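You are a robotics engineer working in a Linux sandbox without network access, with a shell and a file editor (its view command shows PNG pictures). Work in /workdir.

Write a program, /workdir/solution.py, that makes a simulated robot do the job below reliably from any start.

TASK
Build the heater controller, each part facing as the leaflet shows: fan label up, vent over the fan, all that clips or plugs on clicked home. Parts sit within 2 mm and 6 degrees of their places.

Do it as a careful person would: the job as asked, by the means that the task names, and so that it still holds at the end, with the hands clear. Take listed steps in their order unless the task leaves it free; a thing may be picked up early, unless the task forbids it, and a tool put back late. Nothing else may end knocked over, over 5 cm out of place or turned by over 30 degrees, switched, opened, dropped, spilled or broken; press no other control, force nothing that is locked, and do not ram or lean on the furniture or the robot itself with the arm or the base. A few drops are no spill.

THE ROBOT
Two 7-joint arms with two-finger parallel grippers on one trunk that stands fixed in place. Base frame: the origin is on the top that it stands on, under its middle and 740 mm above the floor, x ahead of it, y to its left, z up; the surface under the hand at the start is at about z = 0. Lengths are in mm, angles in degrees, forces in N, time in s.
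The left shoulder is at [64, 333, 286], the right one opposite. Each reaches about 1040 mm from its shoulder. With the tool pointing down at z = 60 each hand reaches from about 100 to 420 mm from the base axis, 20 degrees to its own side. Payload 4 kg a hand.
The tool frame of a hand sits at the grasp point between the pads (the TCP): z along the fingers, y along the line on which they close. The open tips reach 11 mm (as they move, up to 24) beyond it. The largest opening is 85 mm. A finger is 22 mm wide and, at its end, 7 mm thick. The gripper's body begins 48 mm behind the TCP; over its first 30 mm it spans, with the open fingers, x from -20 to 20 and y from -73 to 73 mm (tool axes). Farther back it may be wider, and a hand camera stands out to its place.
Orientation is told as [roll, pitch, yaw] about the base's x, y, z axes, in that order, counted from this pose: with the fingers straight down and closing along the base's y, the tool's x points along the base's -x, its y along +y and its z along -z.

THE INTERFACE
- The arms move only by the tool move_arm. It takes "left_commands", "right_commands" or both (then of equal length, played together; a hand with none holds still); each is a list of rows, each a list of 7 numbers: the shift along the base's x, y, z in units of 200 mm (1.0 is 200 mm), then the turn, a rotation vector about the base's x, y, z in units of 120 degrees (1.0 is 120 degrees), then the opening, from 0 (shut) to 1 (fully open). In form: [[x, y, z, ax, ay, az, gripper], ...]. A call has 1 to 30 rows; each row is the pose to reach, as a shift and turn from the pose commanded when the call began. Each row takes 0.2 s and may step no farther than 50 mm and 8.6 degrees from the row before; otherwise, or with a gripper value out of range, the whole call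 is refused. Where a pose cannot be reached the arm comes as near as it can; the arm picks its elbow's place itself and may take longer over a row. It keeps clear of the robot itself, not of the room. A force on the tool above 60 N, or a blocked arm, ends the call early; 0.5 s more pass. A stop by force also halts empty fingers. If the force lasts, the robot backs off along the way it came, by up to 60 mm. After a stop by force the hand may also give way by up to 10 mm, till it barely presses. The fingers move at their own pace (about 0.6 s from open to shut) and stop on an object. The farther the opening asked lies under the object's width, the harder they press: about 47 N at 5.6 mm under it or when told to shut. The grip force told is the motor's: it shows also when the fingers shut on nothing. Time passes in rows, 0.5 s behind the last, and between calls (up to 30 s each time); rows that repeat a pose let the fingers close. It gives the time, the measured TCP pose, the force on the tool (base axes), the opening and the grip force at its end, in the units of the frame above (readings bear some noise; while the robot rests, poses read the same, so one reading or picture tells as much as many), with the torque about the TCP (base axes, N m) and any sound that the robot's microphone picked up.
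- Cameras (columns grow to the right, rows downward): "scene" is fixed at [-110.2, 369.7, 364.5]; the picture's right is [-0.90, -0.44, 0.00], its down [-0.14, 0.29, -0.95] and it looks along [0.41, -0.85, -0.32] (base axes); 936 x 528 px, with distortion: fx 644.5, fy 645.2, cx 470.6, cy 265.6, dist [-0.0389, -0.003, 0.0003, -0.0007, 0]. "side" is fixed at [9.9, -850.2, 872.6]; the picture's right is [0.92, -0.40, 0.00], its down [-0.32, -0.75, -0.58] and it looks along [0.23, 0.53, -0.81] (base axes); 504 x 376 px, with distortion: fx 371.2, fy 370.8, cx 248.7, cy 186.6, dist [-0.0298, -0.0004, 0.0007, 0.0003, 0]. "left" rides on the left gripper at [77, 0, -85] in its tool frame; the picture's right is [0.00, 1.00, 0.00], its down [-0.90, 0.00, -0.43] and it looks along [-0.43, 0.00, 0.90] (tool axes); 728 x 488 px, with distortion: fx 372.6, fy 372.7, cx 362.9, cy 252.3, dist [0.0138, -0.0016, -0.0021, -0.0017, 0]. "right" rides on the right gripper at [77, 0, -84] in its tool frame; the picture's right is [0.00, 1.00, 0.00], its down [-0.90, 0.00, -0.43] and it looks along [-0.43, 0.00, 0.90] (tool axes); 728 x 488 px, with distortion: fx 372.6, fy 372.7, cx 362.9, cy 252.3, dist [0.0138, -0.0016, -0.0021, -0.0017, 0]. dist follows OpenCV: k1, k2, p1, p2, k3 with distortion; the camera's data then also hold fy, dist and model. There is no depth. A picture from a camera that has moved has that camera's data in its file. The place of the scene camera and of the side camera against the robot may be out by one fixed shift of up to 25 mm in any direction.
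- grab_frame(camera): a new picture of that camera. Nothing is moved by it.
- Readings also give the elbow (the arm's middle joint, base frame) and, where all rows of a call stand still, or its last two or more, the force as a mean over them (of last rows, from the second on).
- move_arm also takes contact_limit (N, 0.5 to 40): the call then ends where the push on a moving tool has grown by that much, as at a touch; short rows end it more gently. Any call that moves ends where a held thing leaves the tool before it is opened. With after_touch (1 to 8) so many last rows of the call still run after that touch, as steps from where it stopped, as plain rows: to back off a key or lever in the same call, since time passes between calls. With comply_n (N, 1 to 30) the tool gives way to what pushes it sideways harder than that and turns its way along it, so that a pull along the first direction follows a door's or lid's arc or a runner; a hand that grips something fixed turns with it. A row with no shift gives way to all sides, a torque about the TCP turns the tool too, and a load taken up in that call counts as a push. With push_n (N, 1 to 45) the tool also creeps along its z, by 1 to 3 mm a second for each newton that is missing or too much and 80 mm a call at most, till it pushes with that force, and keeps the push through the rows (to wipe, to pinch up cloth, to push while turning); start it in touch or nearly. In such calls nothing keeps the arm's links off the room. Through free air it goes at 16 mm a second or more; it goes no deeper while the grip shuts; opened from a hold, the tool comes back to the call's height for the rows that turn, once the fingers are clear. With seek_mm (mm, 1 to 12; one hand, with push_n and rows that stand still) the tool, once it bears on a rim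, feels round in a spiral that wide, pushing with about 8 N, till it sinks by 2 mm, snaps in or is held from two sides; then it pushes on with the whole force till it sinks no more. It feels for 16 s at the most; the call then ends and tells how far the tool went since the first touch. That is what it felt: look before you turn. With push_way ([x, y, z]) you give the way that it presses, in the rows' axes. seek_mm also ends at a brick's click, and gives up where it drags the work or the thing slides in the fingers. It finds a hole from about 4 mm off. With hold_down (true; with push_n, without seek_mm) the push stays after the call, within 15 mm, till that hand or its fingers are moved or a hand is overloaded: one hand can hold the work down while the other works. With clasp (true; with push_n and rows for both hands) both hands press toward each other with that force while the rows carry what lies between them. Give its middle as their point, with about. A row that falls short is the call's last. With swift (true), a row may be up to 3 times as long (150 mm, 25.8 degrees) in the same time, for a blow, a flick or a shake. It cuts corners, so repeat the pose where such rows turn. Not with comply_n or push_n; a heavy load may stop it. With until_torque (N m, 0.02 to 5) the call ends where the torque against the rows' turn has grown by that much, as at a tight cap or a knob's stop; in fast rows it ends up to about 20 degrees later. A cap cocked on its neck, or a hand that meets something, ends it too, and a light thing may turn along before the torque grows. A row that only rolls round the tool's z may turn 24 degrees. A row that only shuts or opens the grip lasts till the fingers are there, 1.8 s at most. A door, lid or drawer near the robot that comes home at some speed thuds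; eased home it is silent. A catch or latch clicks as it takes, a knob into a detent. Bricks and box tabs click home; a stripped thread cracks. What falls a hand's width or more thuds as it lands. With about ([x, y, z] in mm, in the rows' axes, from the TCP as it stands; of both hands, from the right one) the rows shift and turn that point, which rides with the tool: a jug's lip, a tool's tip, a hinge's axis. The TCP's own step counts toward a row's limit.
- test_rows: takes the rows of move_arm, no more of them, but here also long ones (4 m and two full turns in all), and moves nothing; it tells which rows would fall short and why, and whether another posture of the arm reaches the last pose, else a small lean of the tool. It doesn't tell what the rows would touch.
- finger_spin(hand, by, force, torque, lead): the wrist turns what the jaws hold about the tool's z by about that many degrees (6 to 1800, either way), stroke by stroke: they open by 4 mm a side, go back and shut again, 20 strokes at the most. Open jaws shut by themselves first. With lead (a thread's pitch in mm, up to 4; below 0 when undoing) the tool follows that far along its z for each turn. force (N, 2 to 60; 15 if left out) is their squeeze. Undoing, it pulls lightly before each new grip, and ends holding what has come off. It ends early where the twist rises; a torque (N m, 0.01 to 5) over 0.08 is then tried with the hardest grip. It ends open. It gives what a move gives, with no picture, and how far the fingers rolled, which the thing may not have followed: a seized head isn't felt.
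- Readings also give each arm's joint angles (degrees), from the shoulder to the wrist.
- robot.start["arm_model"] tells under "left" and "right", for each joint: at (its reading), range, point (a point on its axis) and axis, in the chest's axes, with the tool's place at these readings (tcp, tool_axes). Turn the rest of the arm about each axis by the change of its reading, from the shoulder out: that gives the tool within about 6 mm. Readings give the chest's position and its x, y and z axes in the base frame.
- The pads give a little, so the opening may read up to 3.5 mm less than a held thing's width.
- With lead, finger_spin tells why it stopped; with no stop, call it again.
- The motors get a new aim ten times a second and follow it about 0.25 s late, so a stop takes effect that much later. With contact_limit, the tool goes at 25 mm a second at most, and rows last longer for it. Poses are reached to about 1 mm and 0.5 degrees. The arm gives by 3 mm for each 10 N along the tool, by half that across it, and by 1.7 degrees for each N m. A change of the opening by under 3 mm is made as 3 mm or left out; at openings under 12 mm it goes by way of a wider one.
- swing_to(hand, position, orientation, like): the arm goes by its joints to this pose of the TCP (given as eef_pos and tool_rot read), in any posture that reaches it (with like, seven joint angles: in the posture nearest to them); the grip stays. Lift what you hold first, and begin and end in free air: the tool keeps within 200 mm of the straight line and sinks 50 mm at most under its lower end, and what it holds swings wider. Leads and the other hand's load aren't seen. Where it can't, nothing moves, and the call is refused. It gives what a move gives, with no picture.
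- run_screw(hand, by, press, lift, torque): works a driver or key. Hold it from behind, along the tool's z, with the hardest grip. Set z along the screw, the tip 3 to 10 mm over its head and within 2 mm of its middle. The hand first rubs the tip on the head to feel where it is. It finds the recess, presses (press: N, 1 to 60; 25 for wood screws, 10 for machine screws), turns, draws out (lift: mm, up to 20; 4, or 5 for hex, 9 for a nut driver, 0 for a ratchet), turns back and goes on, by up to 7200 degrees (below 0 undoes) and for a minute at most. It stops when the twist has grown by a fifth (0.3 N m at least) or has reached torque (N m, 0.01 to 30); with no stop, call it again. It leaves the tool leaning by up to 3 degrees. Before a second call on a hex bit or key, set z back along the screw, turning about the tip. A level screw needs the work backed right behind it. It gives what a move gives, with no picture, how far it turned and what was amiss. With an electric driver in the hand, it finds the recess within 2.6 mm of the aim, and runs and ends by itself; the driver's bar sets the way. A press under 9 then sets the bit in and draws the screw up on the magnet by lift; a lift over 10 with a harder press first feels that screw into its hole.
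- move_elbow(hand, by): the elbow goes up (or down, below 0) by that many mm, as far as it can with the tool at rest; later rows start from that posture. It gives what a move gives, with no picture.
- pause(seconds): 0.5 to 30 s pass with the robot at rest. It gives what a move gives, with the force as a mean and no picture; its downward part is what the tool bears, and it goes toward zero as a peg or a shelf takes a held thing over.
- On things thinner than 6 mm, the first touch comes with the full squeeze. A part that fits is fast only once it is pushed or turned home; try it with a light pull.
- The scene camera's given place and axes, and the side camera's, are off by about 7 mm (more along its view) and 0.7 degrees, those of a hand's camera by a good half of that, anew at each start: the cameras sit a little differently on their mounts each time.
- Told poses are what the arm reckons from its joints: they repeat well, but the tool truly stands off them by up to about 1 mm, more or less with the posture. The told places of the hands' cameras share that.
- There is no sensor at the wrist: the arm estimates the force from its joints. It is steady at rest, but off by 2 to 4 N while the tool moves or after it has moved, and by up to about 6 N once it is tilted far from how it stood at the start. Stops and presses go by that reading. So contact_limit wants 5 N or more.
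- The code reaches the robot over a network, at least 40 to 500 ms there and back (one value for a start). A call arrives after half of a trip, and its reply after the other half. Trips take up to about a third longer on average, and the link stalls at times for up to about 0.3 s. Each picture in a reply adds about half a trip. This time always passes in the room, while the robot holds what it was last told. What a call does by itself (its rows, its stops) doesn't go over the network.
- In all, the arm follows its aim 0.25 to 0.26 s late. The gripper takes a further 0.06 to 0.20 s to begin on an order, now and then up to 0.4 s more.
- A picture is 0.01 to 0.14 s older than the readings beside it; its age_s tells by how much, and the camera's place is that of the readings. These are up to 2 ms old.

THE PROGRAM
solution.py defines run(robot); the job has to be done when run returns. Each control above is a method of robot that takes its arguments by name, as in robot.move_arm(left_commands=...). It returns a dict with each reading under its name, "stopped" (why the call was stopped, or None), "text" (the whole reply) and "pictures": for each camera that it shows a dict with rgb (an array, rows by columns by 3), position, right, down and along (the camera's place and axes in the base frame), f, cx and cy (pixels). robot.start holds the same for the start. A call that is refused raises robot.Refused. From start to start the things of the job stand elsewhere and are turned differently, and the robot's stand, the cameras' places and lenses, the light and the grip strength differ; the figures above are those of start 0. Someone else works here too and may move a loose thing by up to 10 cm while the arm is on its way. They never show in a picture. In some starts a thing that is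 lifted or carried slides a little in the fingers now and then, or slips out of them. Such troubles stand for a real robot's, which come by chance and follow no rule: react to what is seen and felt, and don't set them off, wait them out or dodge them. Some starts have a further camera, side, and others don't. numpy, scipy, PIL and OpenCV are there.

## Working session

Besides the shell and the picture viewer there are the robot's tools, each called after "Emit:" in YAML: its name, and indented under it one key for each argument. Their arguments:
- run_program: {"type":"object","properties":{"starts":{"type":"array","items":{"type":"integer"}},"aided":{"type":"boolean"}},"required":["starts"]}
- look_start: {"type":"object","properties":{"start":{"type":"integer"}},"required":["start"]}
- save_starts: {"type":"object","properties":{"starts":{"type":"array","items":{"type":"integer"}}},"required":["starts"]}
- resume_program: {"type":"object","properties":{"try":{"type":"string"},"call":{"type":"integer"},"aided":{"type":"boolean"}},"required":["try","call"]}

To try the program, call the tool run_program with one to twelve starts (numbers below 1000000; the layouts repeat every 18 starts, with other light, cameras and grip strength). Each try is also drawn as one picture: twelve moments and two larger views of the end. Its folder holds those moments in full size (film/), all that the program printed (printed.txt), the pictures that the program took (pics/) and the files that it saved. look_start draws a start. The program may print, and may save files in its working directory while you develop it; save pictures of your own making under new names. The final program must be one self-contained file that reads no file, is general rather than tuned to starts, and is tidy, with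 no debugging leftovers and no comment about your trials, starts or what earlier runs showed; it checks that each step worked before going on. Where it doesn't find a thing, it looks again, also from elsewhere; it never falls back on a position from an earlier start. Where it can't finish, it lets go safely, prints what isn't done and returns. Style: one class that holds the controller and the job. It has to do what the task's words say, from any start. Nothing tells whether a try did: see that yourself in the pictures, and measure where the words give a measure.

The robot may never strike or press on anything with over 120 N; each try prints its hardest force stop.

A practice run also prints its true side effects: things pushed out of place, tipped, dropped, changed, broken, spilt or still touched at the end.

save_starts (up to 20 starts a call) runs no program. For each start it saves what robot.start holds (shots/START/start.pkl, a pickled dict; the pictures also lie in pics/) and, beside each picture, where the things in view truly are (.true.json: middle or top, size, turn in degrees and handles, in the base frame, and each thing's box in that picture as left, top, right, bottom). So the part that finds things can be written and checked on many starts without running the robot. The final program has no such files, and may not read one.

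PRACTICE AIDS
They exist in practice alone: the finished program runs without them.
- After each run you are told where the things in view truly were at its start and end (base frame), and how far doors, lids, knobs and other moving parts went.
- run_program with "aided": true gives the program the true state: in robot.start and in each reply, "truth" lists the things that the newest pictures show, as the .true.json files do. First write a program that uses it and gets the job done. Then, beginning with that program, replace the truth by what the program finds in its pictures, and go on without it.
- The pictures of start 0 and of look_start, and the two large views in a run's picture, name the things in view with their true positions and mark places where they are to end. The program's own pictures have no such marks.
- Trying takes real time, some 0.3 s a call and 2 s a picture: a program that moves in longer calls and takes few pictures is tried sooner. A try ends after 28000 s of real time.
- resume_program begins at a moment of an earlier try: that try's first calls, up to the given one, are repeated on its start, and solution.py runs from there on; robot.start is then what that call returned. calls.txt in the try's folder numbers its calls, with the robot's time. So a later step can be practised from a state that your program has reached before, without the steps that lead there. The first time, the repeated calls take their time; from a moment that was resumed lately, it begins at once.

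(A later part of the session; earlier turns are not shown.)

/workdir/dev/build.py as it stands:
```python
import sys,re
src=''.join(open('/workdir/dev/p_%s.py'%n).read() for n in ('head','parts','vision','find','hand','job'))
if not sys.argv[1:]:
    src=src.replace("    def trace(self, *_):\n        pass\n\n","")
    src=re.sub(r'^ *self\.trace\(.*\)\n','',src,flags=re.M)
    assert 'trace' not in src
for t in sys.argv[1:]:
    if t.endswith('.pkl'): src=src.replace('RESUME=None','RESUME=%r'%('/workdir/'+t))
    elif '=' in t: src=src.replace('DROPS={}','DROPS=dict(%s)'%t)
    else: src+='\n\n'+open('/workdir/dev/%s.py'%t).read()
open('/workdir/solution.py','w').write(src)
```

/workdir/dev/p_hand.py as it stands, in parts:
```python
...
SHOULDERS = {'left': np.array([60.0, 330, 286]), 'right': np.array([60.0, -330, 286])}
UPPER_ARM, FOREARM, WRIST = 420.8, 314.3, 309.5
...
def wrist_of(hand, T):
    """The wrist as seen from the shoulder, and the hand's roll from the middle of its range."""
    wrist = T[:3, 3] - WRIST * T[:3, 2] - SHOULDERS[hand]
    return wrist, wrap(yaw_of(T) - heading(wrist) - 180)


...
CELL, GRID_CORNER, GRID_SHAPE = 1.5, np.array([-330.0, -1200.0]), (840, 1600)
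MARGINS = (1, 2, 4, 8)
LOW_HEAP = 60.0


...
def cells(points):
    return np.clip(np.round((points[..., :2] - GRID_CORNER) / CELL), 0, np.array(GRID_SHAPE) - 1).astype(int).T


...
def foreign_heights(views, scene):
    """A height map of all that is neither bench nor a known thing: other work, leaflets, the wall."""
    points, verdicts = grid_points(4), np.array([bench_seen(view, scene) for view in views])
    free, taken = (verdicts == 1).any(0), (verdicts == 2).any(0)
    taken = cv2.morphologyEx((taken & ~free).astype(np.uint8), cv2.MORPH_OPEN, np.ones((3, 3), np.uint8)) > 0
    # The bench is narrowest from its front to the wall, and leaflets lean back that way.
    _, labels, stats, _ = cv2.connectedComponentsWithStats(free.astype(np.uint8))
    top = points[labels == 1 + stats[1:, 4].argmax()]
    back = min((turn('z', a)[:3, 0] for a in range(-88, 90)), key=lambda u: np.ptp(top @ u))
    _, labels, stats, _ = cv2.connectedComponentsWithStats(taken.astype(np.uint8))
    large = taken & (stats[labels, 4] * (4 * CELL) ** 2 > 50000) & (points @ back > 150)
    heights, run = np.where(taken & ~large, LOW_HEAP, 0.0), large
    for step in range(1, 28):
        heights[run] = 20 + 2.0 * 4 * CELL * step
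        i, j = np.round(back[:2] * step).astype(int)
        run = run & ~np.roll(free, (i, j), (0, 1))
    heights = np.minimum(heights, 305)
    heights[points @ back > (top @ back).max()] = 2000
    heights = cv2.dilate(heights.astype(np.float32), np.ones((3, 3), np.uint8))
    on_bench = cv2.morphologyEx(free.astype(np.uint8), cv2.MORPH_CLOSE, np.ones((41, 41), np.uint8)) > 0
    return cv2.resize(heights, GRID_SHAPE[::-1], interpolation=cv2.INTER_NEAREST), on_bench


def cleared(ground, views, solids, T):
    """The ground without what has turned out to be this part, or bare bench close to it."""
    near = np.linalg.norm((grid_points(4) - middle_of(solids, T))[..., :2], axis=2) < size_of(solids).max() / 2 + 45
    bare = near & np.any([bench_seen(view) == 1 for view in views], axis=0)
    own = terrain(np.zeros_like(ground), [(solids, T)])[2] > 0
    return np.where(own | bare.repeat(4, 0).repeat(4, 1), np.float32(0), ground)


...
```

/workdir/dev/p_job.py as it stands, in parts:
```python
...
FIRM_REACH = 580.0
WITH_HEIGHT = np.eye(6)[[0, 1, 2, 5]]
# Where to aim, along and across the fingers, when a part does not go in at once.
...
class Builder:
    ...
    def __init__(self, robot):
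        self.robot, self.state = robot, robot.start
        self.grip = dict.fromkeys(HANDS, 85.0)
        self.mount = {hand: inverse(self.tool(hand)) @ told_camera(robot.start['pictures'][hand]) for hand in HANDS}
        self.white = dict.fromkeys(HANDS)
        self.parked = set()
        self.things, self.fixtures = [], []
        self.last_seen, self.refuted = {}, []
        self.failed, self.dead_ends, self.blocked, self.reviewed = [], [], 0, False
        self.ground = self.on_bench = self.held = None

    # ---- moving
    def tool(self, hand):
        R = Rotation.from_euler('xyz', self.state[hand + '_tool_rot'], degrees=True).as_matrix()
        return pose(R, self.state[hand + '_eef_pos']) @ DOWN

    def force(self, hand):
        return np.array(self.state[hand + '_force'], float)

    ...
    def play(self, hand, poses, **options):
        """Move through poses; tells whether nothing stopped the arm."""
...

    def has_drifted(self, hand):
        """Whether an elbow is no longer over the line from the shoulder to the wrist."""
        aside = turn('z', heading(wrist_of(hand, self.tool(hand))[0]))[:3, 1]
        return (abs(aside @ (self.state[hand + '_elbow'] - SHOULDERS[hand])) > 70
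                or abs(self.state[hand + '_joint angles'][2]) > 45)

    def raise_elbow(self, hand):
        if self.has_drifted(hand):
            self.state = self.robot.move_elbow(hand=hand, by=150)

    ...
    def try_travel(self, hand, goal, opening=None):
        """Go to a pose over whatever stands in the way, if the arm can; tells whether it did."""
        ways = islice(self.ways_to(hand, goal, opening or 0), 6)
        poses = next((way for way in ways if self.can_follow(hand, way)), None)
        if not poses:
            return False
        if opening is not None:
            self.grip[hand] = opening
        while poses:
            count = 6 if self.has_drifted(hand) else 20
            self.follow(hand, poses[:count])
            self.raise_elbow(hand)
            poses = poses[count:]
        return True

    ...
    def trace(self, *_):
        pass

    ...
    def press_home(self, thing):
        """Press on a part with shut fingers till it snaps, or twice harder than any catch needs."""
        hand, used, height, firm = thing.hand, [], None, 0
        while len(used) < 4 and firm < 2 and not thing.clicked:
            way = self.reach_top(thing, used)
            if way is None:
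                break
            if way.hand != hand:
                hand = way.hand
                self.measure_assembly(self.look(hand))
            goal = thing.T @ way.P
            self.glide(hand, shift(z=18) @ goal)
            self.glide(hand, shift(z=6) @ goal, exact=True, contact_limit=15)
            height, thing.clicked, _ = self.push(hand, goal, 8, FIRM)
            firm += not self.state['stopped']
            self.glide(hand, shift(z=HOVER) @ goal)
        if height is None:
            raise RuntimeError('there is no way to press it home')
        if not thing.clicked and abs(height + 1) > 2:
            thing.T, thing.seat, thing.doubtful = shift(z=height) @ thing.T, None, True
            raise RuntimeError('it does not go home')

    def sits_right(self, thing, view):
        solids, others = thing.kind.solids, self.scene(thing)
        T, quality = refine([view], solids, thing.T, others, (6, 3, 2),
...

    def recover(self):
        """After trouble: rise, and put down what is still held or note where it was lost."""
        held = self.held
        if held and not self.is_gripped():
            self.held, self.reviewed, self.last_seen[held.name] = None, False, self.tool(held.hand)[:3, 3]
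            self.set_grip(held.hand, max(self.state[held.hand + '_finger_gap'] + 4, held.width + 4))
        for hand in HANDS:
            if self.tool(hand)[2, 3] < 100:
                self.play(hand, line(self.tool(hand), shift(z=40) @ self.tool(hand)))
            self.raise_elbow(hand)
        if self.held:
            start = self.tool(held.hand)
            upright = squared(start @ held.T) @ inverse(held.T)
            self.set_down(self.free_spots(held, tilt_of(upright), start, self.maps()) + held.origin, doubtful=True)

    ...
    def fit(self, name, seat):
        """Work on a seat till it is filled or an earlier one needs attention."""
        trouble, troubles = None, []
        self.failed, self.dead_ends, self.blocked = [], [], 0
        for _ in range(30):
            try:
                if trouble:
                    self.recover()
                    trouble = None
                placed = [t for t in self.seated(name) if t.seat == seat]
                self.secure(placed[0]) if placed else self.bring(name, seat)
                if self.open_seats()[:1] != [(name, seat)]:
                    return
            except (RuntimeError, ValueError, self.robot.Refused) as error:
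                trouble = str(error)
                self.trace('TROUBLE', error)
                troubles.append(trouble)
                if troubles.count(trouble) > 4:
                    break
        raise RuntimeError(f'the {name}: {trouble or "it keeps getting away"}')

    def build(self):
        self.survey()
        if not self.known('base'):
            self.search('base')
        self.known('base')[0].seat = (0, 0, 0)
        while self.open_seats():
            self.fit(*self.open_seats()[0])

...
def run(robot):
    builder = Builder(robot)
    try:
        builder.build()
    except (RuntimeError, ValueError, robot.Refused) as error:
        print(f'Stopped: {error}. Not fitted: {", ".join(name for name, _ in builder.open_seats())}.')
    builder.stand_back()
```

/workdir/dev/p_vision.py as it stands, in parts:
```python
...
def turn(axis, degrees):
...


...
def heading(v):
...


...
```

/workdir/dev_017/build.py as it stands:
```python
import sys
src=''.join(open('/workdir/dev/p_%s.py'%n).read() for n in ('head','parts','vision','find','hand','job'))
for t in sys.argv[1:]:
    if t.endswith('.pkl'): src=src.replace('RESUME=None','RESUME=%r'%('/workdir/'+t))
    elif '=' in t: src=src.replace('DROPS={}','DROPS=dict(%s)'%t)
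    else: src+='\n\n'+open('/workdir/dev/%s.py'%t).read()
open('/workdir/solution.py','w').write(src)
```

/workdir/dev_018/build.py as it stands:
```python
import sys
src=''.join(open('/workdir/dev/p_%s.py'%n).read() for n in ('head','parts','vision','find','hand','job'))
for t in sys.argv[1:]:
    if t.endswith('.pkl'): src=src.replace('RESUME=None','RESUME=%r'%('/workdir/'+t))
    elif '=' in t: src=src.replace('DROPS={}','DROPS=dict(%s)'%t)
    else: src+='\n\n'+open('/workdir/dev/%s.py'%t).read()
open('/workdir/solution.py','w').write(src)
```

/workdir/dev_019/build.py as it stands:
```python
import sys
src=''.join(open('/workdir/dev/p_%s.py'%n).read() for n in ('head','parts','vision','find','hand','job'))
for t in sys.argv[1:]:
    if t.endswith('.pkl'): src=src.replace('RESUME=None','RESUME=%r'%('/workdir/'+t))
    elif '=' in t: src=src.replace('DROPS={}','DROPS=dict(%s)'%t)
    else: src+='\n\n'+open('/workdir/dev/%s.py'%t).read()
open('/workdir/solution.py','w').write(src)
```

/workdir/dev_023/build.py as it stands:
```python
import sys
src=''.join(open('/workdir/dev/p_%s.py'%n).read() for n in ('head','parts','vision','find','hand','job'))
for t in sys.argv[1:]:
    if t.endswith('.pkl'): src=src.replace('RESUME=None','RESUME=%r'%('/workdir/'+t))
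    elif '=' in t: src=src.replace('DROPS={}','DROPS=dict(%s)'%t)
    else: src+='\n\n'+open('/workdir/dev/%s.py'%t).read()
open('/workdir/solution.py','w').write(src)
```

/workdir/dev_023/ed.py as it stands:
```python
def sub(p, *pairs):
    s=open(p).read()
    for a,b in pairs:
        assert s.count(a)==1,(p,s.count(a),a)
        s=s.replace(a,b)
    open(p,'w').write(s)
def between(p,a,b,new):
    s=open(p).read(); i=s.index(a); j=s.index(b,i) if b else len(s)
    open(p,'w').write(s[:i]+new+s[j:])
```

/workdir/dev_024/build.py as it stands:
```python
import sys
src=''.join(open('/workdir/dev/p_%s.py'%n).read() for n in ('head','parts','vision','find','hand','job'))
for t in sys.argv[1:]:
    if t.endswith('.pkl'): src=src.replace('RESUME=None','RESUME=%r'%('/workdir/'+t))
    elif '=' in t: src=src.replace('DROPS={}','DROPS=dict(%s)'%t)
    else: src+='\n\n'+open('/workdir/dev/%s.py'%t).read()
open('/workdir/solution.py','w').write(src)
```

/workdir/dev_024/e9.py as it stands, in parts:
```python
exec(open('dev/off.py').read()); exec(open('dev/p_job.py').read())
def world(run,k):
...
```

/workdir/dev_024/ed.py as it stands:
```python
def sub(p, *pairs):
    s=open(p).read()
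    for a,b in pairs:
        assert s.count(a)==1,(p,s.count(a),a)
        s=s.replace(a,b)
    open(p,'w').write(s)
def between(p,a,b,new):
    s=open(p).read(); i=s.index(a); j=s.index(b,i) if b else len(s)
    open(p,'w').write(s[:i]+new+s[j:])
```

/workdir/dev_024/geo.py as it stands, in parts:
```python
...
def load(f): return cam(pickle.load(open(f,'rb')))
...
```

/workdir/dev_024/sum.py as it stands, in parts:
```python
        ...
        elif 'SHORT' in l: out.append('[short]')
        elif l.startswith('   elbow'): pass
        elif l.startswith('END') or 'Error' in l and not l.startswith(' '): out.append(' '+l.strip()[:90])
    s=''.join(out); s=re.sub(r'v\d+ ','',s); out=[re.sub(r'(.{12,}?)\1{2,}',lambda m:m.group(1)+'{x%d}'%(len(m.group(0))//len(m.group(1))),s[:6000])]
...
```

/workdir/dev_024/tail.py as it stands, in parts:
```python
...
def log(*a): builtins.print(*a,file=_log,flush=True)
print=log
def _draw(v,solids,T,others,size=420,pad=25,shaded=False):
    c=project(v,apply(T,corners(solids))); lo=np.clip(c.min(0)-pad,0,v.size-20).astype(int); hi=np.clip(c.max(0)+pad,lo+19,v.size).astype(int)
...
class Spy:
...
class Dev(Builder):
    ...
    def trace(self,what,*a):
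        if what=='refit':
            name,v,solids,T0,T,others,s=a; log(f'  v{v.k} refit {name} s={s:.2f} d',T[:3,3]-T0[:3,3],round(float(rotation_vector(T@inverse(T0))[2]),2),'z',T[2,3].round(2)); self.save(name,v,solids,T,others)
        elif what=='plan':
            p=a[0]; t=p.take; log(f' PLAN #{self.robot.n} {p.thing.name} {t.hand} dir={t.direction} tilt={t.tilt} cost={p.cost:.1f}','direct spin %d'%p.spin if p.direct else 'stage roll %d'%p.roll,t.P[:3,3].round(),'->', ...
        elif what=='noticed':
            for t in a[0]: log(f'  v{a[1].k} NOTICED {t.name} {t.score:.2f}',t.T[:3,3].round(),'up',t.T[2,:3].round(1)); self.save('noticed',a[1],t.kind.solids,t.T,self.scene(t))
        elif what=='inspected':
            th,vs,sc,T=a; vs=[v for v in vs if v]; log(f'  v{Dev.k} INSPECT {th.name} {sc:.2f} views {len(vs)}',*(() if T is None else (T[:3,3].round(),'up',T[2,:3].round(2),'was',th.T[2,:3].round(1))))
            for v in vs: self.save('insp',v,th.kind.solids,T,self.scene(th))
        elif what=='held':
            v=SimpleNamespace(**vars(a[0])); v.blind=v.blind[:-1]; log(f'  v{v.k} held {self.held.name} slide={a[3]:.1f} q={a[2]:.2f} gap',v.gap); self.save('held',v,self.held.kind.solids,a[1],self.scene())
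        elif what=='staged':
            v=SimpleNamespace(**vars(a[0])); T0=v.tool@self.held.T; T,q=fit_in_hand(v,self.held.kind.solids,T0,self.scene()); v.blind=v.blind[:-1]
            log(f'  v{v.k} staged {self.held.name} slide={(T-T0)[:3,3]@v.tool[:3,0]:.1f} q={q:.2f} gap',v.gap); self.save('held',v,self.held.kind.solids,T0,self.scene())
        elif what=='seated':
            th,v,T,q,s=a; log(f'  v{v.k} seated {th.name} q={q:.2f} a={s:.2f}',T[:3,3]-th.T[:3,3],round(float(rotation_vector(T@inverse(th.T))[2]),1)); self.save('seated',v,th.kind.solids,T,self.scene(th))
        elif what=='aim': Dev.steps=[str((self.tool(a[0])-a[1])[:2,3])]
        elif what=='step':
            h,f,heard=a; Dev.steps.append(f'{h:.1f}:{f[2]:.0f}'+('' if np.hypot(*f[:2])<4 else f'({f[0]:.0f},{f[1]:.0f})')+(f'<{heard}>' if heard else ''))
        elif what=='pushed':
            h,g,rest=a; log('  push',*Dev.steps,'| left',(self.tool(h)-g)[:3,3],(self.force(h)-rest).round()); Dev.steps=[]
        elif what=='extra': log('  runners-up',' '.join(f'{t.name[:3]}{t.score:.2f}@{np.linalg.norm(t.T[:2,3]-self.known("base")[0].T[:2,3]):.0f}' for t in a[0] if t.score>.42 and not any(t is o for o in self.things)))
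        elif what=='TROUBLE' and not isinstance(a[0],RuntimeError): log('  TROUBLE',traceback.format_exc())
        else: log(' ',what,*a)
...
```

View /workdir/runs/025_start110/film.png

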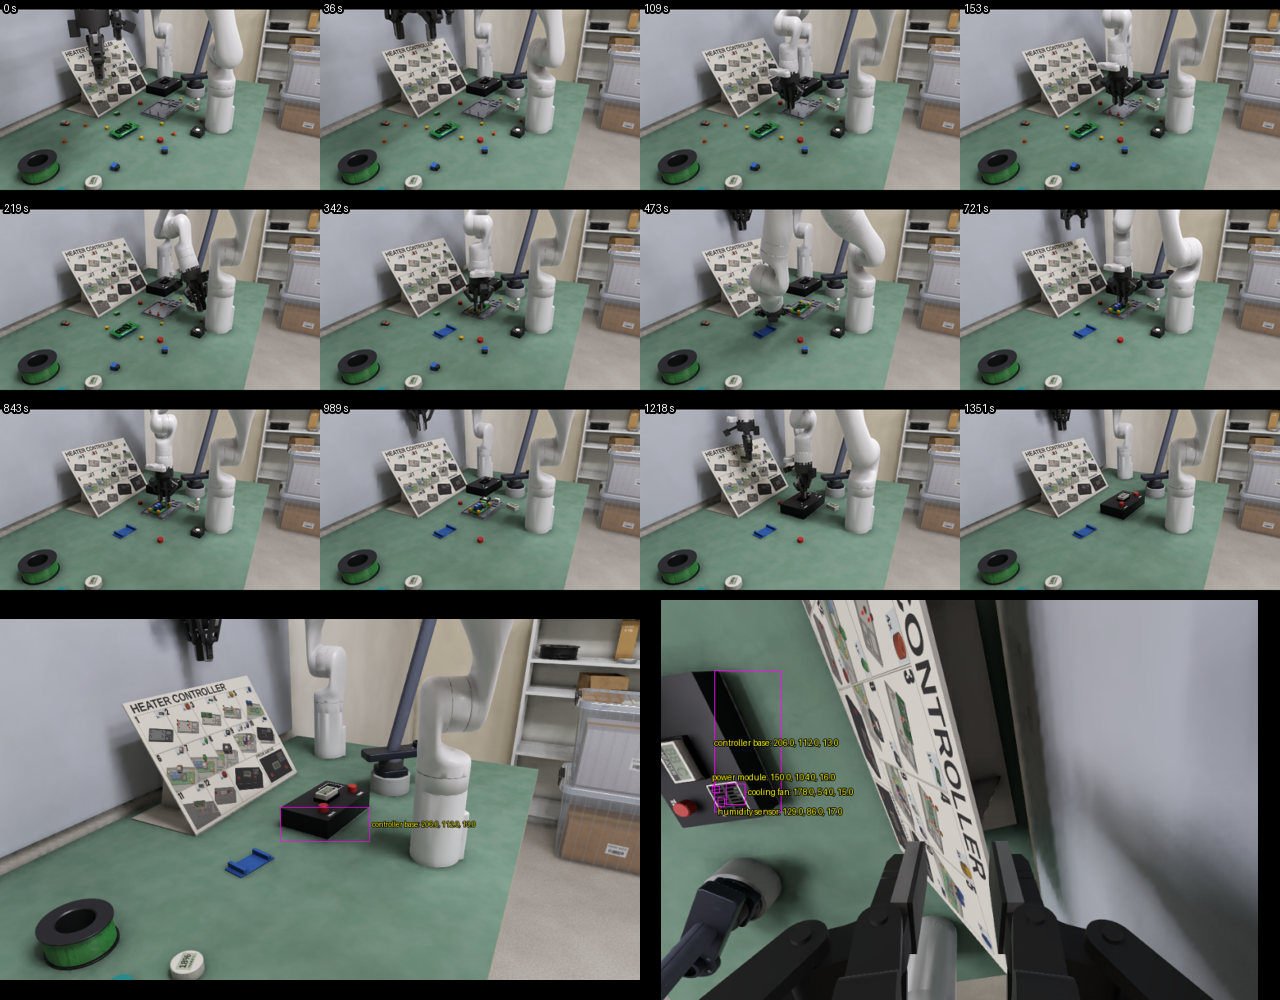

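```bash
cd /workdir && grep -h "on something outside" -B3 -A3 runs/017_start38/log.txt | cut -c1-260; cat > /tmp/w.py <<'EOF'
import sys,glob,pickle,re
exec(''.join(open('dev/p_%s.py'%n).read() for n in ('head','parts','vision','find','hand')))
np.set_printoptions(suppress=True,precision=0)
for d in sorted(glob.glob('runs/02[35]_*'),key=lambda d:int(re.findall(r'\d+',d)[-1])%18):
    g,ob=pickle.load(open(d+'/ground.pkl','rb'))
    dist=cv2.distanceTransform((g<1000).astype(np.uint8),cv2.DIST_L2,5)*CELL
    best={}
    for f in glob.glob(d+'/v*.pkl'):
        s=pickle.load(open(f,'rb'))['state']
        for h in('left','right'):
            e=np.array(s[h+'_elbow']); i,j=cells(e)
            if dist[i,j]<best.get(h,(1e9,))[0]: best[h]=(round(float(dist[i,j])),e,f[-8:-4],np.array(s[h+'_joint angles'][:3]))
    print(int(re.findall(r'\d+',d)[-1])%18,d[5:],'shoulders',[round(float(dist[tuple(cells(SHOULDERS[h]))])) for h in SHOULDERS],min(best.items(),key=lambda b:b[1][0]))
EOF
python3 /tmp/w.py
```

```text
 PLAN #1196 hood right dir=180 tilt=-32 cost=6.8 stage roll 0 [-325.  -29.   66.] -> [-295.   43.   66.]
   elbow right t=1378.4 [98.0, 63.7, -60.1, 78.3, 21.8, 71.3, -80.9]
  v100 refit hood s=0.36 d [-0.77 -0.46  0.  ] -0.06 z 0.0
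   #1349 t=1404.7 {} [328.1, 48.9, 240.4] F [-1.4, -0.6, -0.1] gap 64.9 STOP: stopped in row 5 (right hand): the arm was blocked (upper arm on something outside); the commanded pose is now  
  TROUBLE the right arm was stopped: stopped in row 5 (right hand): the arm was blocked (upper arm on something outside); the commanded pose is now the measured one
   elbow right t=1407.1 [39.2, 27.7, -20.0, 84.8, 5.5, 71.3, -62.5]
   #1496 t=1435.0 {} [413.2, -35.4, 230.8] F [-1.6, 0.3, 1.0] gap 64.9 STOP: None  
   #1498 t=1461.7 {} [-187.3, 172.8, 249.7] F [0.3, -0.4, 0.4] gap 85.3 STOP: None  
--
  v101 NOTICED hood 0.52 [-327.  -35.    0.] up [0. 0. 1.]
   #1528 t=1471.9 {} [-311.7, 53.3, 194.1] F [1.0, 0.0, -0.5] gap 85.3 STOP: None  
   elbow right t=1472.8 [101.6, 71.8, -100.1, 75.9, 74.1, 103.7, -101.0]
   #1545 t=1480.7 {} [263.6, 49.1, 310.6] F [-0.2, -0.7, -1.6] gap 85.3 STOP: stopped in row 19 (right hand): the arm was blocked (upper arm on something outside); the commanded pose is no  
  TROUBLE the right arm was stopped: stopped in row 19 (right hand): the arm was blocked (upper arm on something outside); the commanded pose is now the measured one
   elbow right t=1483.9 [42.4, 19.1, -26.8, 84.9, 8.6, 77.8, -62.2]
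  v102 INSPECT hood 0.00 views 0
   #1920 t=1545.3 {} [412.6, -34.0, 229.6] F [0.1, -0.6, -0.1] gap 85.3 STOP: None  
--
  v103 NOTICED hood 0.54 [-327.  -36.    0.] up [0. 0. 1.]
   #1951 t=1581.1 {} [-312.0, 53.3, 194.4] F [0.4, -0.8, 0.6] gap 85.3 STOP: None  
   elbow right t=1582.0 [101.9, 72.2, -100.6, 75.7, 74.6, 104.4, -101.1]
   #1968 t=1589.7 {} [265.1, 48.9, 311.4] F [0.8, -0.4, 0.5] gap 85.3 STOP: stopped in row 19 (right hand): the arm was blocked (upper arm on something outside); the commanded pose is no  
  TROUBLE the right arm was stopped: stopped in row 19 (right hand): the arm was blocked (upper arm on something outside); the commanded pose is now the measured one
   elbow right t=1592.8 [39.8, 19.8, -30.6, 84.5, 10.1, 78.4, -63.7]
  v104 INSPECT hood 0.00 views 0
   #2343 t=1654.7 {} [413.1, -35.1, 229.1] F [-0.9, 0.5, -0.9] gap 85.3 STOP: None  
0 023_start54 shoulders [672, 672] ('left', (356, array([377., 251., 551.]), 'v043', array([ 15.,  51., -19.])))
0 025_start72 shoulders [684, 684] ('right', (382, array([ 361., -232.,  563.]), 'v081', array([ 19.,  49., -18.])))
1 023_start55 shoulders [678, 678] ('left', (334, array([403., 127., 421.]), 'v056', array([31., 71., -8.])))
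2 025_start110 shoulders [669, 207] ('right', (182, array([ 139., -287.,  697.]), 'v078', array([32., 12., 10.])))
2 023_start92 shoulders [665, 203] ('right', (167, array([ 206., -235.,  669.]), 'v019', array([35., 25., -7.])))
3 023_start57 shoulders [678, 678] ('right', (368, array([ 370., -119.,  477.]), 'v065', array([35., 63., -4.])))
4 023_start58 shoulders [672, 672] ('left', (370, array([362., 235., 563.]), 'v070', array([ 18.,  49., -14.])))
5 023_start59 shoulders [672, 672] ('left', (338, array([395., 100., 395.]), 'v061', array([ 35.,  75., -16.])))
6 025_start60 shoulders [678, 678] ('left', (344, array([394., 109., 414.]), 'v042', array([ 34.,  73., -29.])))
7 025_start61 shoulders [624, 624] ('right', (326, array([ 359., -125.,  499.]), 'v085', array([ 35.,  60., -15.])))
8 025_start62 shoulders [715, 253] ('right', (239, array([ 133., -277.,  697.]), 'v027', array([39., 12., 19.])))
9 023_start63 shoulders [624, 624] ('right', (256, array([ 428., -209.,  451.]), 'v103', array([19., 66., 61.])))
10 025_start64 shoulders [624, 624] ('right', (316, array([ 367., -379.,  570.]), 'v055', array([ -8.,  48., -12.])))
11 025_start65 shoulders [678, 678] ('right', (352, array([ 385., -488.,  501.]), 'v041', array([-24.,  60., -55.])))
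12 025_start66 shoulders [624, 624] ('left', (314, array([370., 356., 570.]), 'v055', array([-4., 48.,  3.])))
13 023_start67 shoulders [630, 630] ('right', (351, array([ 339., -383.,  597.]), 'v045', array([-10.,  42.,  -6.])))
14 025_start68 shoulders [678, 678] ('right', (364, array([ 373., -259.,  558.]), 'v051', array([14., 50., -3.])))
14 023_start50 shoulders [678, 678] ('left', (357, array([381., 145., 486.]), 'v041', array([ 31.,  62., -14.])))
15 023_start51 shoulders [684, 684] ('left', (330, array([414., 180., 458.]), 'v041', array([24., 66., -8.])))
15 025_start69 shoulders [678, 678] ('left', (334, array([404., 232., 508.]), 'v041', array([ 17.,  58., -16.])))
16 023_start52 shoulders [672, 672] ('left', (340, array([392., 384., 539.]), 'v058', array([ -8.,  54., -33.])))
16 025_start70 shoulders [672, 672] ('left', (338, array([394., 391., 535.]), 'v048', array([ -9.,  54., -34.])))
17 025_start71 shoulders [715, 253] ('right', (222, array([ 140., -295.,  697.]), 'v056', array([27., 12.,  3.])))
17 023_start53 shoulders [715, 253] ('right', (221, array([ 141., -295.,  697.]), 'v056', array([27., 12.,  3.])))
```

```bash
cd /workdir && cat > dev/x5.py <<'EOF'
class Dev2(Dev):
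    def follow(self,hand,poses,**o):
        if len(poses)<8: return super().follow(hand,poses,**o)
        dist=cv2.distanceTransform((self.ground<1000).astype(np.uint8),cv2.DIST_L2,5)*CELL
        for P in poses:
            ok=self.play(hand,[P]); e=np.array(self.state[hand+'_elbow']); aside=turn('z',heading(wrist_of(hand,self.tool(hand))[0]))[:3,1]@(e-SHOULDERS[hand])
            log('ROW',hand,self.tool(hand)[:3,3].round(),'elbow',e.round(),'wall',round(float(dist[tuple(cells(e))])),'aside',round(aside),np.round(self.state[hand+'_joint angles']))
            if not ok: raise KeyError('blocked')
    def set_down(self,*a,**k):
        super().set_down(*a,**k); raise KeyError('done')
def run(robot):
    b=Dev2(Spy(robot))
    try: b.build()
    except Exception: log(traceback.format_exc()[-200:])
EOF
python3 dev/build.py tail x5 runs/025_start110/s0652.pkl
```

```text
(no output)
```

Emit:
resume_program:
  try: "025_start110"
  call: 652

```text
start 110: the program ran to its end; ended at 899 s after 51 calls; force stops 0; side effects: none; picture: runs/026_start110/film.png
truly, at the start (base frame, mm): controller base middle [207.0, 114.0, 13.0], turned -139.0 degrees; controller board middle [400.0, 256.0, 17.0], turned -145.0 degrees; cooling fan middle [152.0, 352.0, 10.0], turned -52.0 degrees; power module middle [-8.0, -88.0, 11.0], turned 170.0 degrees; humidity sensor middle [33.0, 109.0, 12.0], turned 141.0 degrees; board spacer middle [235.0, 329.0, 5.0], turned -17.0 degrees; board spacer middle [99.0, 273.0, 5.0], turned 47.0 degrees; board spacer middle [610.0, 258.0, 5.0], turned -169.0 degrees; board spacer middle [540.0, 165.0, 5.0], turned 115.0 degrees; board clip middle [351.0, 321.0, 6.0], turned -56.0 degrees; board clip middle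 [95.0, 47.0, 6.0], turned 17.0 degrees; board clip middle [461.0, 215.0, 6.0], turned 69.0 degrees; board clip middle [255.0, 248.0, 6.0], turned -138.0 degrees; relay middle [456.0, 447.0, 8.0], turned 141.0 degrees; relay middle [296.0, 416.0, 8.0], turned 70.0 degrees; radio module middle [619.0, 130.0, 9.0], turned 64.0 degrees
truly, at the end (base frame, mm): controller base middle [206.0, 112.0, 13.0], turned -139.0 degrees; controller board middle [227.0, 131.0, 19.0], turned -139.0 degrees; cooling fan middle [386.0, 141.0, 10.0], turned -120.0 degrees; power module middle [-8.0, -88.0, 11.0], turned 170.0 degrees; humidity sensor middle [33.0, 109.0, 12.0], turned 141.0 degrees; board spacer middle [275.0, 145.0, 10.0], turned -37.0 degrees; board spacer middle [180.0, 117.0, 10.0], turned 121.0 degrees; board spacer middle [207.0, 85.0, 10.0], turned 143.0 degrees; board spacer middle [248.0, 176.0, 10.0], turned 127.0 degrees; board clip middle [207.0, 85.0, 23.0], turned -120.0 degrees; board clip middle [180.0, 117.0, 23.0], turned -1.0 degrees; board clip middle [275.0, 145.0, 23.0], turned 80.0 degrees; board clip middle [247.0, 176.0, 23.0], turned -142.0 degrees; relay middle [249.0, 150.0, 28.0], turned -138.0 degrees; relay middle [233.0, 137.0, 28.0], turned 41.0 degrees; radio module middle [218.0, 123.0, 25.0], turned -139.0 degrees
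```

```bash
cd /workdir && grep -v "STOP: None" runs/026_start110/log.txt | cut -c1-200
```

```text
== fan #1 t=847.2 real=931
 PLAN #2 fan right dir=0 tilt=39 cost=7.2 stage roll 0 [158. 344.  33.] -> [381. 132.  33.]
ROW right [200. 127.  98.] elbow [ 183. -111.  623.] wall 274 aside -56 [ 62.  37. -18.  99.  17.  44. -40.]
ROW right [200. 145.  96.] elbow [ 183. -106.  620.] wall 278 aside -59 [ 62.  38. -18.  99.  20.  42. -37.]
ROW right [199. 163.  94.] elbow [ 182. -104.  620.] wall 281 aside -61 [ 63.  38. -19. 100.  23.  38. -34.]
ROW right [197. 181.  94.] elbow [ 182. -101.  617.] wall 283 aside -64 [ 63.  38. -20.  99.  26.  35. -30.]
ROW right [193. 199.  90.] elbow [190. -99. 612.] wall 277 aside -70 [ 62.  39. -21. 100.  28.  31. -25.]
ROW right [192. 217.  90.] elbow [203. -98. 606.] wall 270 aside -79 [ 60.  41. -24.  99.  30.  28. -19.]
ROW right [188. 235.  89.] elbow [213. -96. 600.] wall 264 aside -86 [ 58.  42. -26.  99.  32.  24. -15.]
ROW right [183. 254.  87.] elbow [233. -94. 588.] wall 251 aside -101 [ 55.  44. -30.  98.  34.  22.  -8.]
ROW right [180. 271.  85.] elbow [261. -95. 571.] wall 231 aside -120 [ 51.  48. -35.  96.  36.  20.  -0.]
ROW right [176. 290.  84.] elbow [292. -94. 546.] wall 209 aside -142 [ 47.  52. -42.  93.  37.  22.   8.]
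ROW right [169. 308.  83.] elbow [321. -94. 517.] wall 189 aside -163 [ 43.  57. -48.  90.  38.  23.  17.]
ROW right [165. 326.  81.] elbow [351. -93. 476.] wall 169 aside -182 [ 40.  64. -55.  85.  39.  28.  27.]
ROW right [158. 343.  79.] elbow [372. -89. 434.] wall 158 aside -194 [ 39.  70. -61.  79.  39.  32.  37.]
ROW right [158. 344.  80.] elbow [370. -87. 434.] wall 160 aside -192 [ 39.  70. -61.  79.  39.  33.  37.]
ROW right [159. 344.  78.] elbow [370. -87. 435.] wall 160 aside -192 [ 39.  70. -61.  79.  39.  32.  37.]
   elbow right t=867.7 [67.6, 53.4, 0.9, 80.6, -58.7, 40.9, 105.3]
  v1 refit fan s=0.60 d [-0.61  0.4   0.  ] -0.14 z 0.0
ROW right [157. 344.  90.] elbow [188. -22. 543.] wall 333 aside 1 [ 68.  52.   2.  80. -58.  43. 104.]
ROW right [158. 343.  89.] elbow [189. -23. 543.] wall 332 aside 0 [ 68.  52.   2.  80. -58.  42. 104.]
ROW right [186. 326.  90.] elbow [197. -38. 556.] wall 316 aside -1 [ 66.  50.   2.  86. -61.  38. 105.]
ROW right [215. 309.  88.] elbow [204. -53. 567.] wall 301 aside -3 [ 64.  48.   1.  91. -67.  33. 108.]
ROW right [240. 290.  89.] elbow [214. -69. 578.] wall 282 aside -9 [ 60.  46.  -1.  96. -73.  28. 111.]
ROW right [265. 269.  89.] elbow [225. -86. 586.] wall 263 aside -16 [ 57.  44.  -3. 100. -79.  24. 114.]
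ROW right [288. 248.  89.] elbow [ 232. -102.  595.] wall 246 aside -25 [ 54.  43.  -6. 105. -90.  18. 122.]
ROW right [311. 226.  90.] elbow [ 228. -108.  602.] wall 245 aside -16 [  54.   41.   -3.  109. -104.   18.  131.]
ROW right [330. 204.  89.] elbow [ 205. -101.  608.] wall 266 aside 12 [  59.   40.    5.  113. -115.   21.  135.]
ROW right [349. 181.  90.] elbow [ 191. -100.  613.] wall 277 aside 28 [  62.   39.   11.  116. -124.   22.  138.]
ROW right [366. 156.  89.] elbow [178. -94. 614.] wall 289 aside 47 [  65.   38.   16.  119. -132.   24.  140.]
ROW right [382. 132.  89.] elbow [167. -93. 617.] wall 298 aside 59 [  67.   38.   20.  122. -138.   23.  139.]
ROW right [382. 132.  89.] elbow [165. -90. 615.] wall 302 aside 62 [  68.   38.   21.  122. -139.   24.  140.]
ROW right [381. 132.  71.] elbow [170. -75. 602.] wall 309 aside 68 [  68.   41.   22.  122. -141.   27.  143.]
  v2 staged fan slide=0.2 q=0.81 gap 40.0
  push 5.1:-0 2.8:-1 0.6:-1 0.3:2 0.2:5 | left [0.24 1.04 0.6 ] [1. 0. 2.]
^^^^^^^^^^^^^^^^^^^^^^^^^^^^^^^
  File "solution.py", line 2126, in set_down
    super().set_down(*a,**k); raise KeyError('done')
                              ^^^^^^^^^^^^^^^^^^^^^^
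KeyError: 'done'
```

```bash
cd /workdir && awk '/^== relay/{n++} n==2' runs/025_start62/log.txt | awk '/^== radio/{exit} 1' | grep -v "STOP: None *$" | cut -c1-260 | tail -9; awk '/^== display/{n++} n==1' runs/025_start62/log.txt | awk '/^== knob/{exit} 1' | grep -i "snap\|click" | cut -c1-200;  awk '/^== display/{n++} n==1' runs/025_start68/log.txt | awk '/^== knob/{exit} 1' | grep -v "STOP: None *$" | cut -c1-260
```

```text
  v47 refit relay s=0.67 d [-0.01  0.4   0.  ] -0.3 z 0.0
   elbow left t=681.6 [35.0, 29.0, 8.9, 114.3, 171.3, -31.1, -169.8]
   elbow left t=686.7 [80.3, 92.8, 123.1, 126.2, 108.1, -111.8, -175.4]
  v48 held relay slide=0.1 q=0.55 gap 18.7
  v48 refit assembly s=0.67 d [0.03 0.65 0.38] -0.01 z 0.67
  v48 refit board s=0.65 d [0.17 0.19 0.  ] -0.39 z 15.67
  push [-0.25 -0.14] 7.8:1 6.2:3 5.5:4 4.6:8 4.3:12 3.4:17 2.9:20 2.1:24 1.7:26(-4,2) | left [ 0.25 -0.34  1.23] [-1.  1. -2.]
  v49 refit assembly s=0.62 d [ 0.75  0.18 -0.14] -0.15 z 0.53
  v49 seated relay q=0.80 a=0.94 [-0.58 -0.01  0.  ] 0.1
== display #846 t=1038.7 real=1477
 PLAN #847 display right dir=0 tilt=0 cost=0.5 direct spin 0 [ 454. -426.   32.] -> [ 334. -423.   79.]
  v84 refit display s=0.70 d [ 0.28 -0.34  0.  ] 0.05 z 0.0
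  v85 held display slide=-1.6 q=0.72 gap 50.0
  v85 refit assembly s=0.69 d [ 0.13  0.15 -0.17] 0.03 z 0.09
  v85 refit hood s=0.60 d [-0.02 -0.    0.  ] 0.01 z 5.09
  push [ 0.1  -0.01] 8.6:2 7.6:3 6.7:7 6.0:11 5.0:14 4.1:18 1.2:15<snap> | left [ 1.2  -0.01  1.11] [ 2. -0.  1.]
  v86 refit assembly s=0.75 d [ 0.1  -0.04  0.37] 0.16 z 0.46
  v86 seated display q=0.90 a=0.84 [-0.17  0.04  0.  ] -0.5
```

```bash
cd /workdir && cat > /tmp/e.py <<'EOF'
exec(open('dev/ed.py').read())
sub('dev/p_hand.py',
("LOW_HEAP = 60.0\n","LOW_HEAP, WALL = 60.0, 2000.0\n"),
("(top @ back).max()] = 2000","(top @ back).max()] = WALL"),
("def cleared(ground,",'''def from_wall(ground, point):
    """How far a point is from the wall."""
    cell = np.argwhere(ground[::8, ::8] >= WALL)
    return np.linalg.norm(GRID_CORNER + 8 * CELL * cell - point[:2], axis=1).min(initial=np.inf)


def cleared(ground,'''))
sub('dev/p_job.py',
("        self.ground = self.on_bench = self.held = None\n",
 "        self.ground, self.on_bench, self.held = np.full(GRID_SHAPE, WALL, np.float32), None, None\n"),
('''    def has_drifted(self, hand):
        """Whether an elbow is no longer over the line from the shoulder to the wrist."""
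        aside = turn('z', heading(wrist_of(hand, self.tool(hand))[0]))[:3, 1]
        return (abs(aside @ (self.state[hand + '_elbow'] - SHOULDERS[hand])) > 70
                or abs(self.state[hand + '_joint angles'][2]) > 45)
''','''    def elbow_room(self, hand):
        """How much nearer to the wall an elbow may come; infinite if it cannot reach the wall."""
        if from_wall(self.ground, SHOULDERS[hand]) > UPPER_ARM + ELBOW_SPARE:
            return np.inf
        return from_wall(self.ground, self.state[hand + '_elbow']) - ELBOW_SPARE

    def has_drifted(self, hand):
        """Whether an elbow is no longer over the line from the shoulder to the wrist."""
        aside = turn('z', heading(wrist_of(hand, self.tool(hand))[0]))[:3, 1]
        return (abs(aside @ (self.state[hand + '_elbow'] - SHOULDERS[hand])) > np.clip(self.elbow_room(hand), 25, 70)
                or abs(self.state[hand + '_joint angles'][2]) > 45)
'''),
("""            count = 6 if self.has_drifted(hand) else 20
""","""            count = int(np.clip(self.elbow_room(hand) / ELBOW_STEP, 2, 6 if self.has_drifted(hand) else 20))
"""),
("WITH_HEIGHT = ","""# An elbow stays this far from the wall, and may wander this far in a row.
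ELBOW_SPARE, ELBOW_STEP = 110.0, 35.0
WITH_HEIGHT = """),
("""                self.trace('TROUBLE', error)
""","""                self.trace('TROUBLE', error)
                print(f'Trouble with the {name}: {trouble}.')
"""),
("""        builder.build()
    except""","""        builder.build()
        print('The heater controller is built.')
    except"""),
("""            raise RuntimeError('it does not go home')
""","""            raise RuntimeError('it does not go home')
        if not thing.clicked:
            print(f'The {thing.name} is pressed home, but no click was heard.')
"""))
sub('dev/tail.py',
("""(self.force(h)-rest).round()); Dev.steps=[]""","""(self.force(h)-rest).round(),self.state.get('heard') or ''); Dev.steps=[]"""),
("print=log\n","def print(*a):\n    if not str(a[0]).startswith('Trouble'): log('PRINT',*a)\n"),
("""    def recover(self):
        self.nodrop=1""","""    def raise_elbow(self,hand):
        r=self.elbow_room(hand)
        if r<35: log('   elbow WALL',round(r+110),self.state[hand+'_elbow'],self.has_drifted(hand))
        super().raise_elbow(hand)
    def recover(self):
        self.nodrop=1"""))
sub('dev/sum.py',("        elif l.startswith('   elbow'): pass\n","        elif l.startswith('   elbow WALL'): out.append('[W%s]'%l.split()[2] if int(l.split()[2])<125 else '')\n        elif l.startswith('PRINT'): out.append('[P:'+l[6:50].strip()+']')\n        elif l.startswith('   elbow'): pass\n"))
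EOF
python3 /tmp/e.py && grep -n "on_bench" dev/p_job.py && python3 dev/build.py && awk 'length>120' solution.py; timeout 300 python3 dev/dry.py 8 | cut -c1-200; python3 dev/build.py tail runs/025_start110/s0652.pkl
```

```text
34:        self.ground, self.on_bench, self.held = np.full(GRID_SHAPE, WALL, np.float32), None, None
245:        self.ground, self.on_bench = foreign_heights(views, self.scene())
321:        return self.ground[i, j] > 0 or not self.on_bench[i // 4, j // 4]
352:        spots = grid_points(4)[self.on_bench & (self.ground[2::4, 2::4] == 0)]
481:        clear, wide = (4 * CELL * cv2.distanceTransform((self.on_bench & (heights < limit)).astype(np.uint8),
8: [l90] [r25] spa:l(1) spa:l(1) spa:l(1) [l90] spa:r12(4) boa:r(0) [r25] cli:l(1) cli:l(1) cli:l(1) cli:l(0) rel:l-45>90(7) rel:l(0) rel:l-39>90(8) rel:l6(2) [l90] rad:r(2) plu:r45>-90(8) plu:r>0(6) 
```

Emit:
resume_program:
  try: "025_start110"
  call: 652

```text
start 110: the program ran to its end; ended at 1355 s after 400 calls; force stops 0; side effects: none; picture: runs/027_start110/film.png
truly, at the start (base frame, mm): controller base middle [207.0, 114.0, 13.0], turned -139.0 degrees; controller board middle [400.0, 256.0, 17.0], turned -145.0 degrees; cooling fan middle [152.0, 352.0, 10.0], turned -52.0 degrees; power module middle [-8.0, -88.0, 11.0], turned 170.0 degrees; humidity sensor middle [33.0, 109.0, 12.0], turned 141.0 degrees; board spacer middle [235.0, 329.0, 5.0], turned -17.0 degrees; board spacer middle [99.0, 273.0, 5.0], turned 47.0 degrees; board spacer middle [610.0, 258.0, 5.0], turned -169.0 degrees; board spacer middle [540.0, 165.0, 5.0], turned 115.0 degrees; board clip middle [351.0, 321.0, 6.0], turned -56.0 degrees; board clip middle [95.0,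 47.0, 6.0], turned 17.0 degrees; board clip middle [461.0, 215.0, 6.0], turned 69.0 degrees; board clip middle [255.0, 248.0, 6.0], turned -138.0 degrees; relay middle [456.0, 447.0, 8.0], turned 141.0 degrees; relay middle [296.0, 416.0, 8.0], turned 70.0 degrees; radio module middle [619.0, 130.0, 9.0], turned 64.0 degrees
truly, at the end (base frame, mm): controller base middle [205.0, 111.0, 13.0], turned -138.0 degrees; controller board middle [225.0, 130.0, 19.0], turned -138.0 degrees; cooling fan middle [178.0, 52.0, 15.0], turned -138.0 degrees; power module middle [150.0, 102.0, 16.0], turned -139.0 degrees; humidity sensor middle [129.0, 83.0, 17.0], turned -139.0 degrees; board clip middle [206.0, 84.0, 23.0], turned -119.0 degrees; board clip middle [178.0, 115.0, 23.0], turned -1.0 degrees; board clip middle [246.0, 175.0, 23.0], turned -141.0 degrees; relay middle [247.0, 149.0, 28.0], turned -137.0 degrees; relay middle [232.0, 136.0, 28.0], turned 41.0 degrees; radio module middle [216.0, 122.0, 25.0], turned -138.0 degrees; terminal plug middle [202.0, 109.0, 26.0], turned -139.0 degrees; controller hood middle [205.0, 111.0, 32.0], turned -138.0 degrees; display module middle [205.0, 111.0, 58.0], turned -138.0 degrees; red control knob middle [139.0, 92.0, 56.0], turned 146.0 degrees; red control knob middle [231.0, 175.0, 56.0], turned 93.0 degrees
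```

```bash
cd /workdir; python3 dev/sum.py 027 1100; grep "WALL\|TROUBLE\|PLAN" runs/027_start110/log.txt | cut -c1-170
```

```text
start110  fan>[W85].. sen. pow>.>[N:power 0.55][I:power 0.63]>.. hoo.! dis! kno! kno! END t 1355.1 real 736 calls 400
 PLAN #2 fan right dir=0 tilt=39 cost=7.2 stage roll 0 [158. 344.  33.] -> [381. 132.  33.]
   elbow WALL 85 [368.0, -202.0, 543.0] True
 PLAN #37 fan right dir=0 tilt=0 cost=0.1 direct spin 90 [387. 141.  32.] -> [178.  53.  36.]
 PLAN #70 sensor right dir=180 tilt=0 cost=0.3 direct spin 0 [ 33. 110.  35.] -> [128.  85.  39.]
 PLAN #108 hood left dir=90 tilt=0 cost=0.1 stage roll 0 [ 124. -119.   67.] -> [326. 530.  67.]
 PLAN #135 power left dir=180 tilt=0 cost=5.6 stage roll 0 [-10. -88.  34.] -> [392. 140.  34.]
 PLAN #161 power left dir=0 tilt=0 cost=5.5 stage roll 0 [ -8. -88.  34.] -> [392. 140.  34.]
 PLAN #192 power right dir=90 tilt=0 cost=0.7 direct spin 0 [393. 139.  33.] -> [151. 103.  37.]
 PLAN #235 hood left dir=0 tilt=0 cost=0.9 direct spin 0 [327. 530.  63.] -> [204. 110.  67.]
 PLAN #291 display right dir=90 tilt=0 cost=0.7 direct spin 0 [ 81. 152.  34.] -> [205. 111.  82.]
 PLAN #327 knob right dir=330 tilt=0 cost=0.1 direct spin -210 [294.  30.  28.] -> [232. 174.  78.]
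 PLAN #364 knob right dir=345 tilt=6 cost=1.2 direct spin -210 [292. 351.  28.] -> [138.  89.  78.]
```

```bash
cd /workdir && cat > /tmp/e.py <<'EOF'
exec(open('dev/ed.py').read())
sub('dev/p_job.py',
("""            count = int(np.clip(self.elbow_room(hand) / ELBOW_STEP, 2, 6 if self.has_drifted(hand) else 20))
""","""            count = self.unwatched_rows(hand)
"""),
("""    def raise_elbow(self, hand):
""",'''    def unwatched_rows(self, hand):
        """For how many rows an elbow may be left to wander, which it does fastest while the wrist is straight."""
        rows, spare = 6 if self.has_drifted(hand) else 20, self.elbow_room(hand)
        if np.isfinite(spare):
            rows = min(rows, max(2, spare / ELBOW_STEP), (abs(self.state[hand + '_joint angles'][5]) - 25) / 6)
        return max(1, int(rows))

    def raise_elbow(self, hand):
'''))
EOF
python3 /tmp/e.py && python3 dev/build.py && awk 'length>120' solution.py; python3 dev/build.py tail && python3 -c "import ast;ast.parse(open('solution.py').read())"
```

```text
(no output)
```

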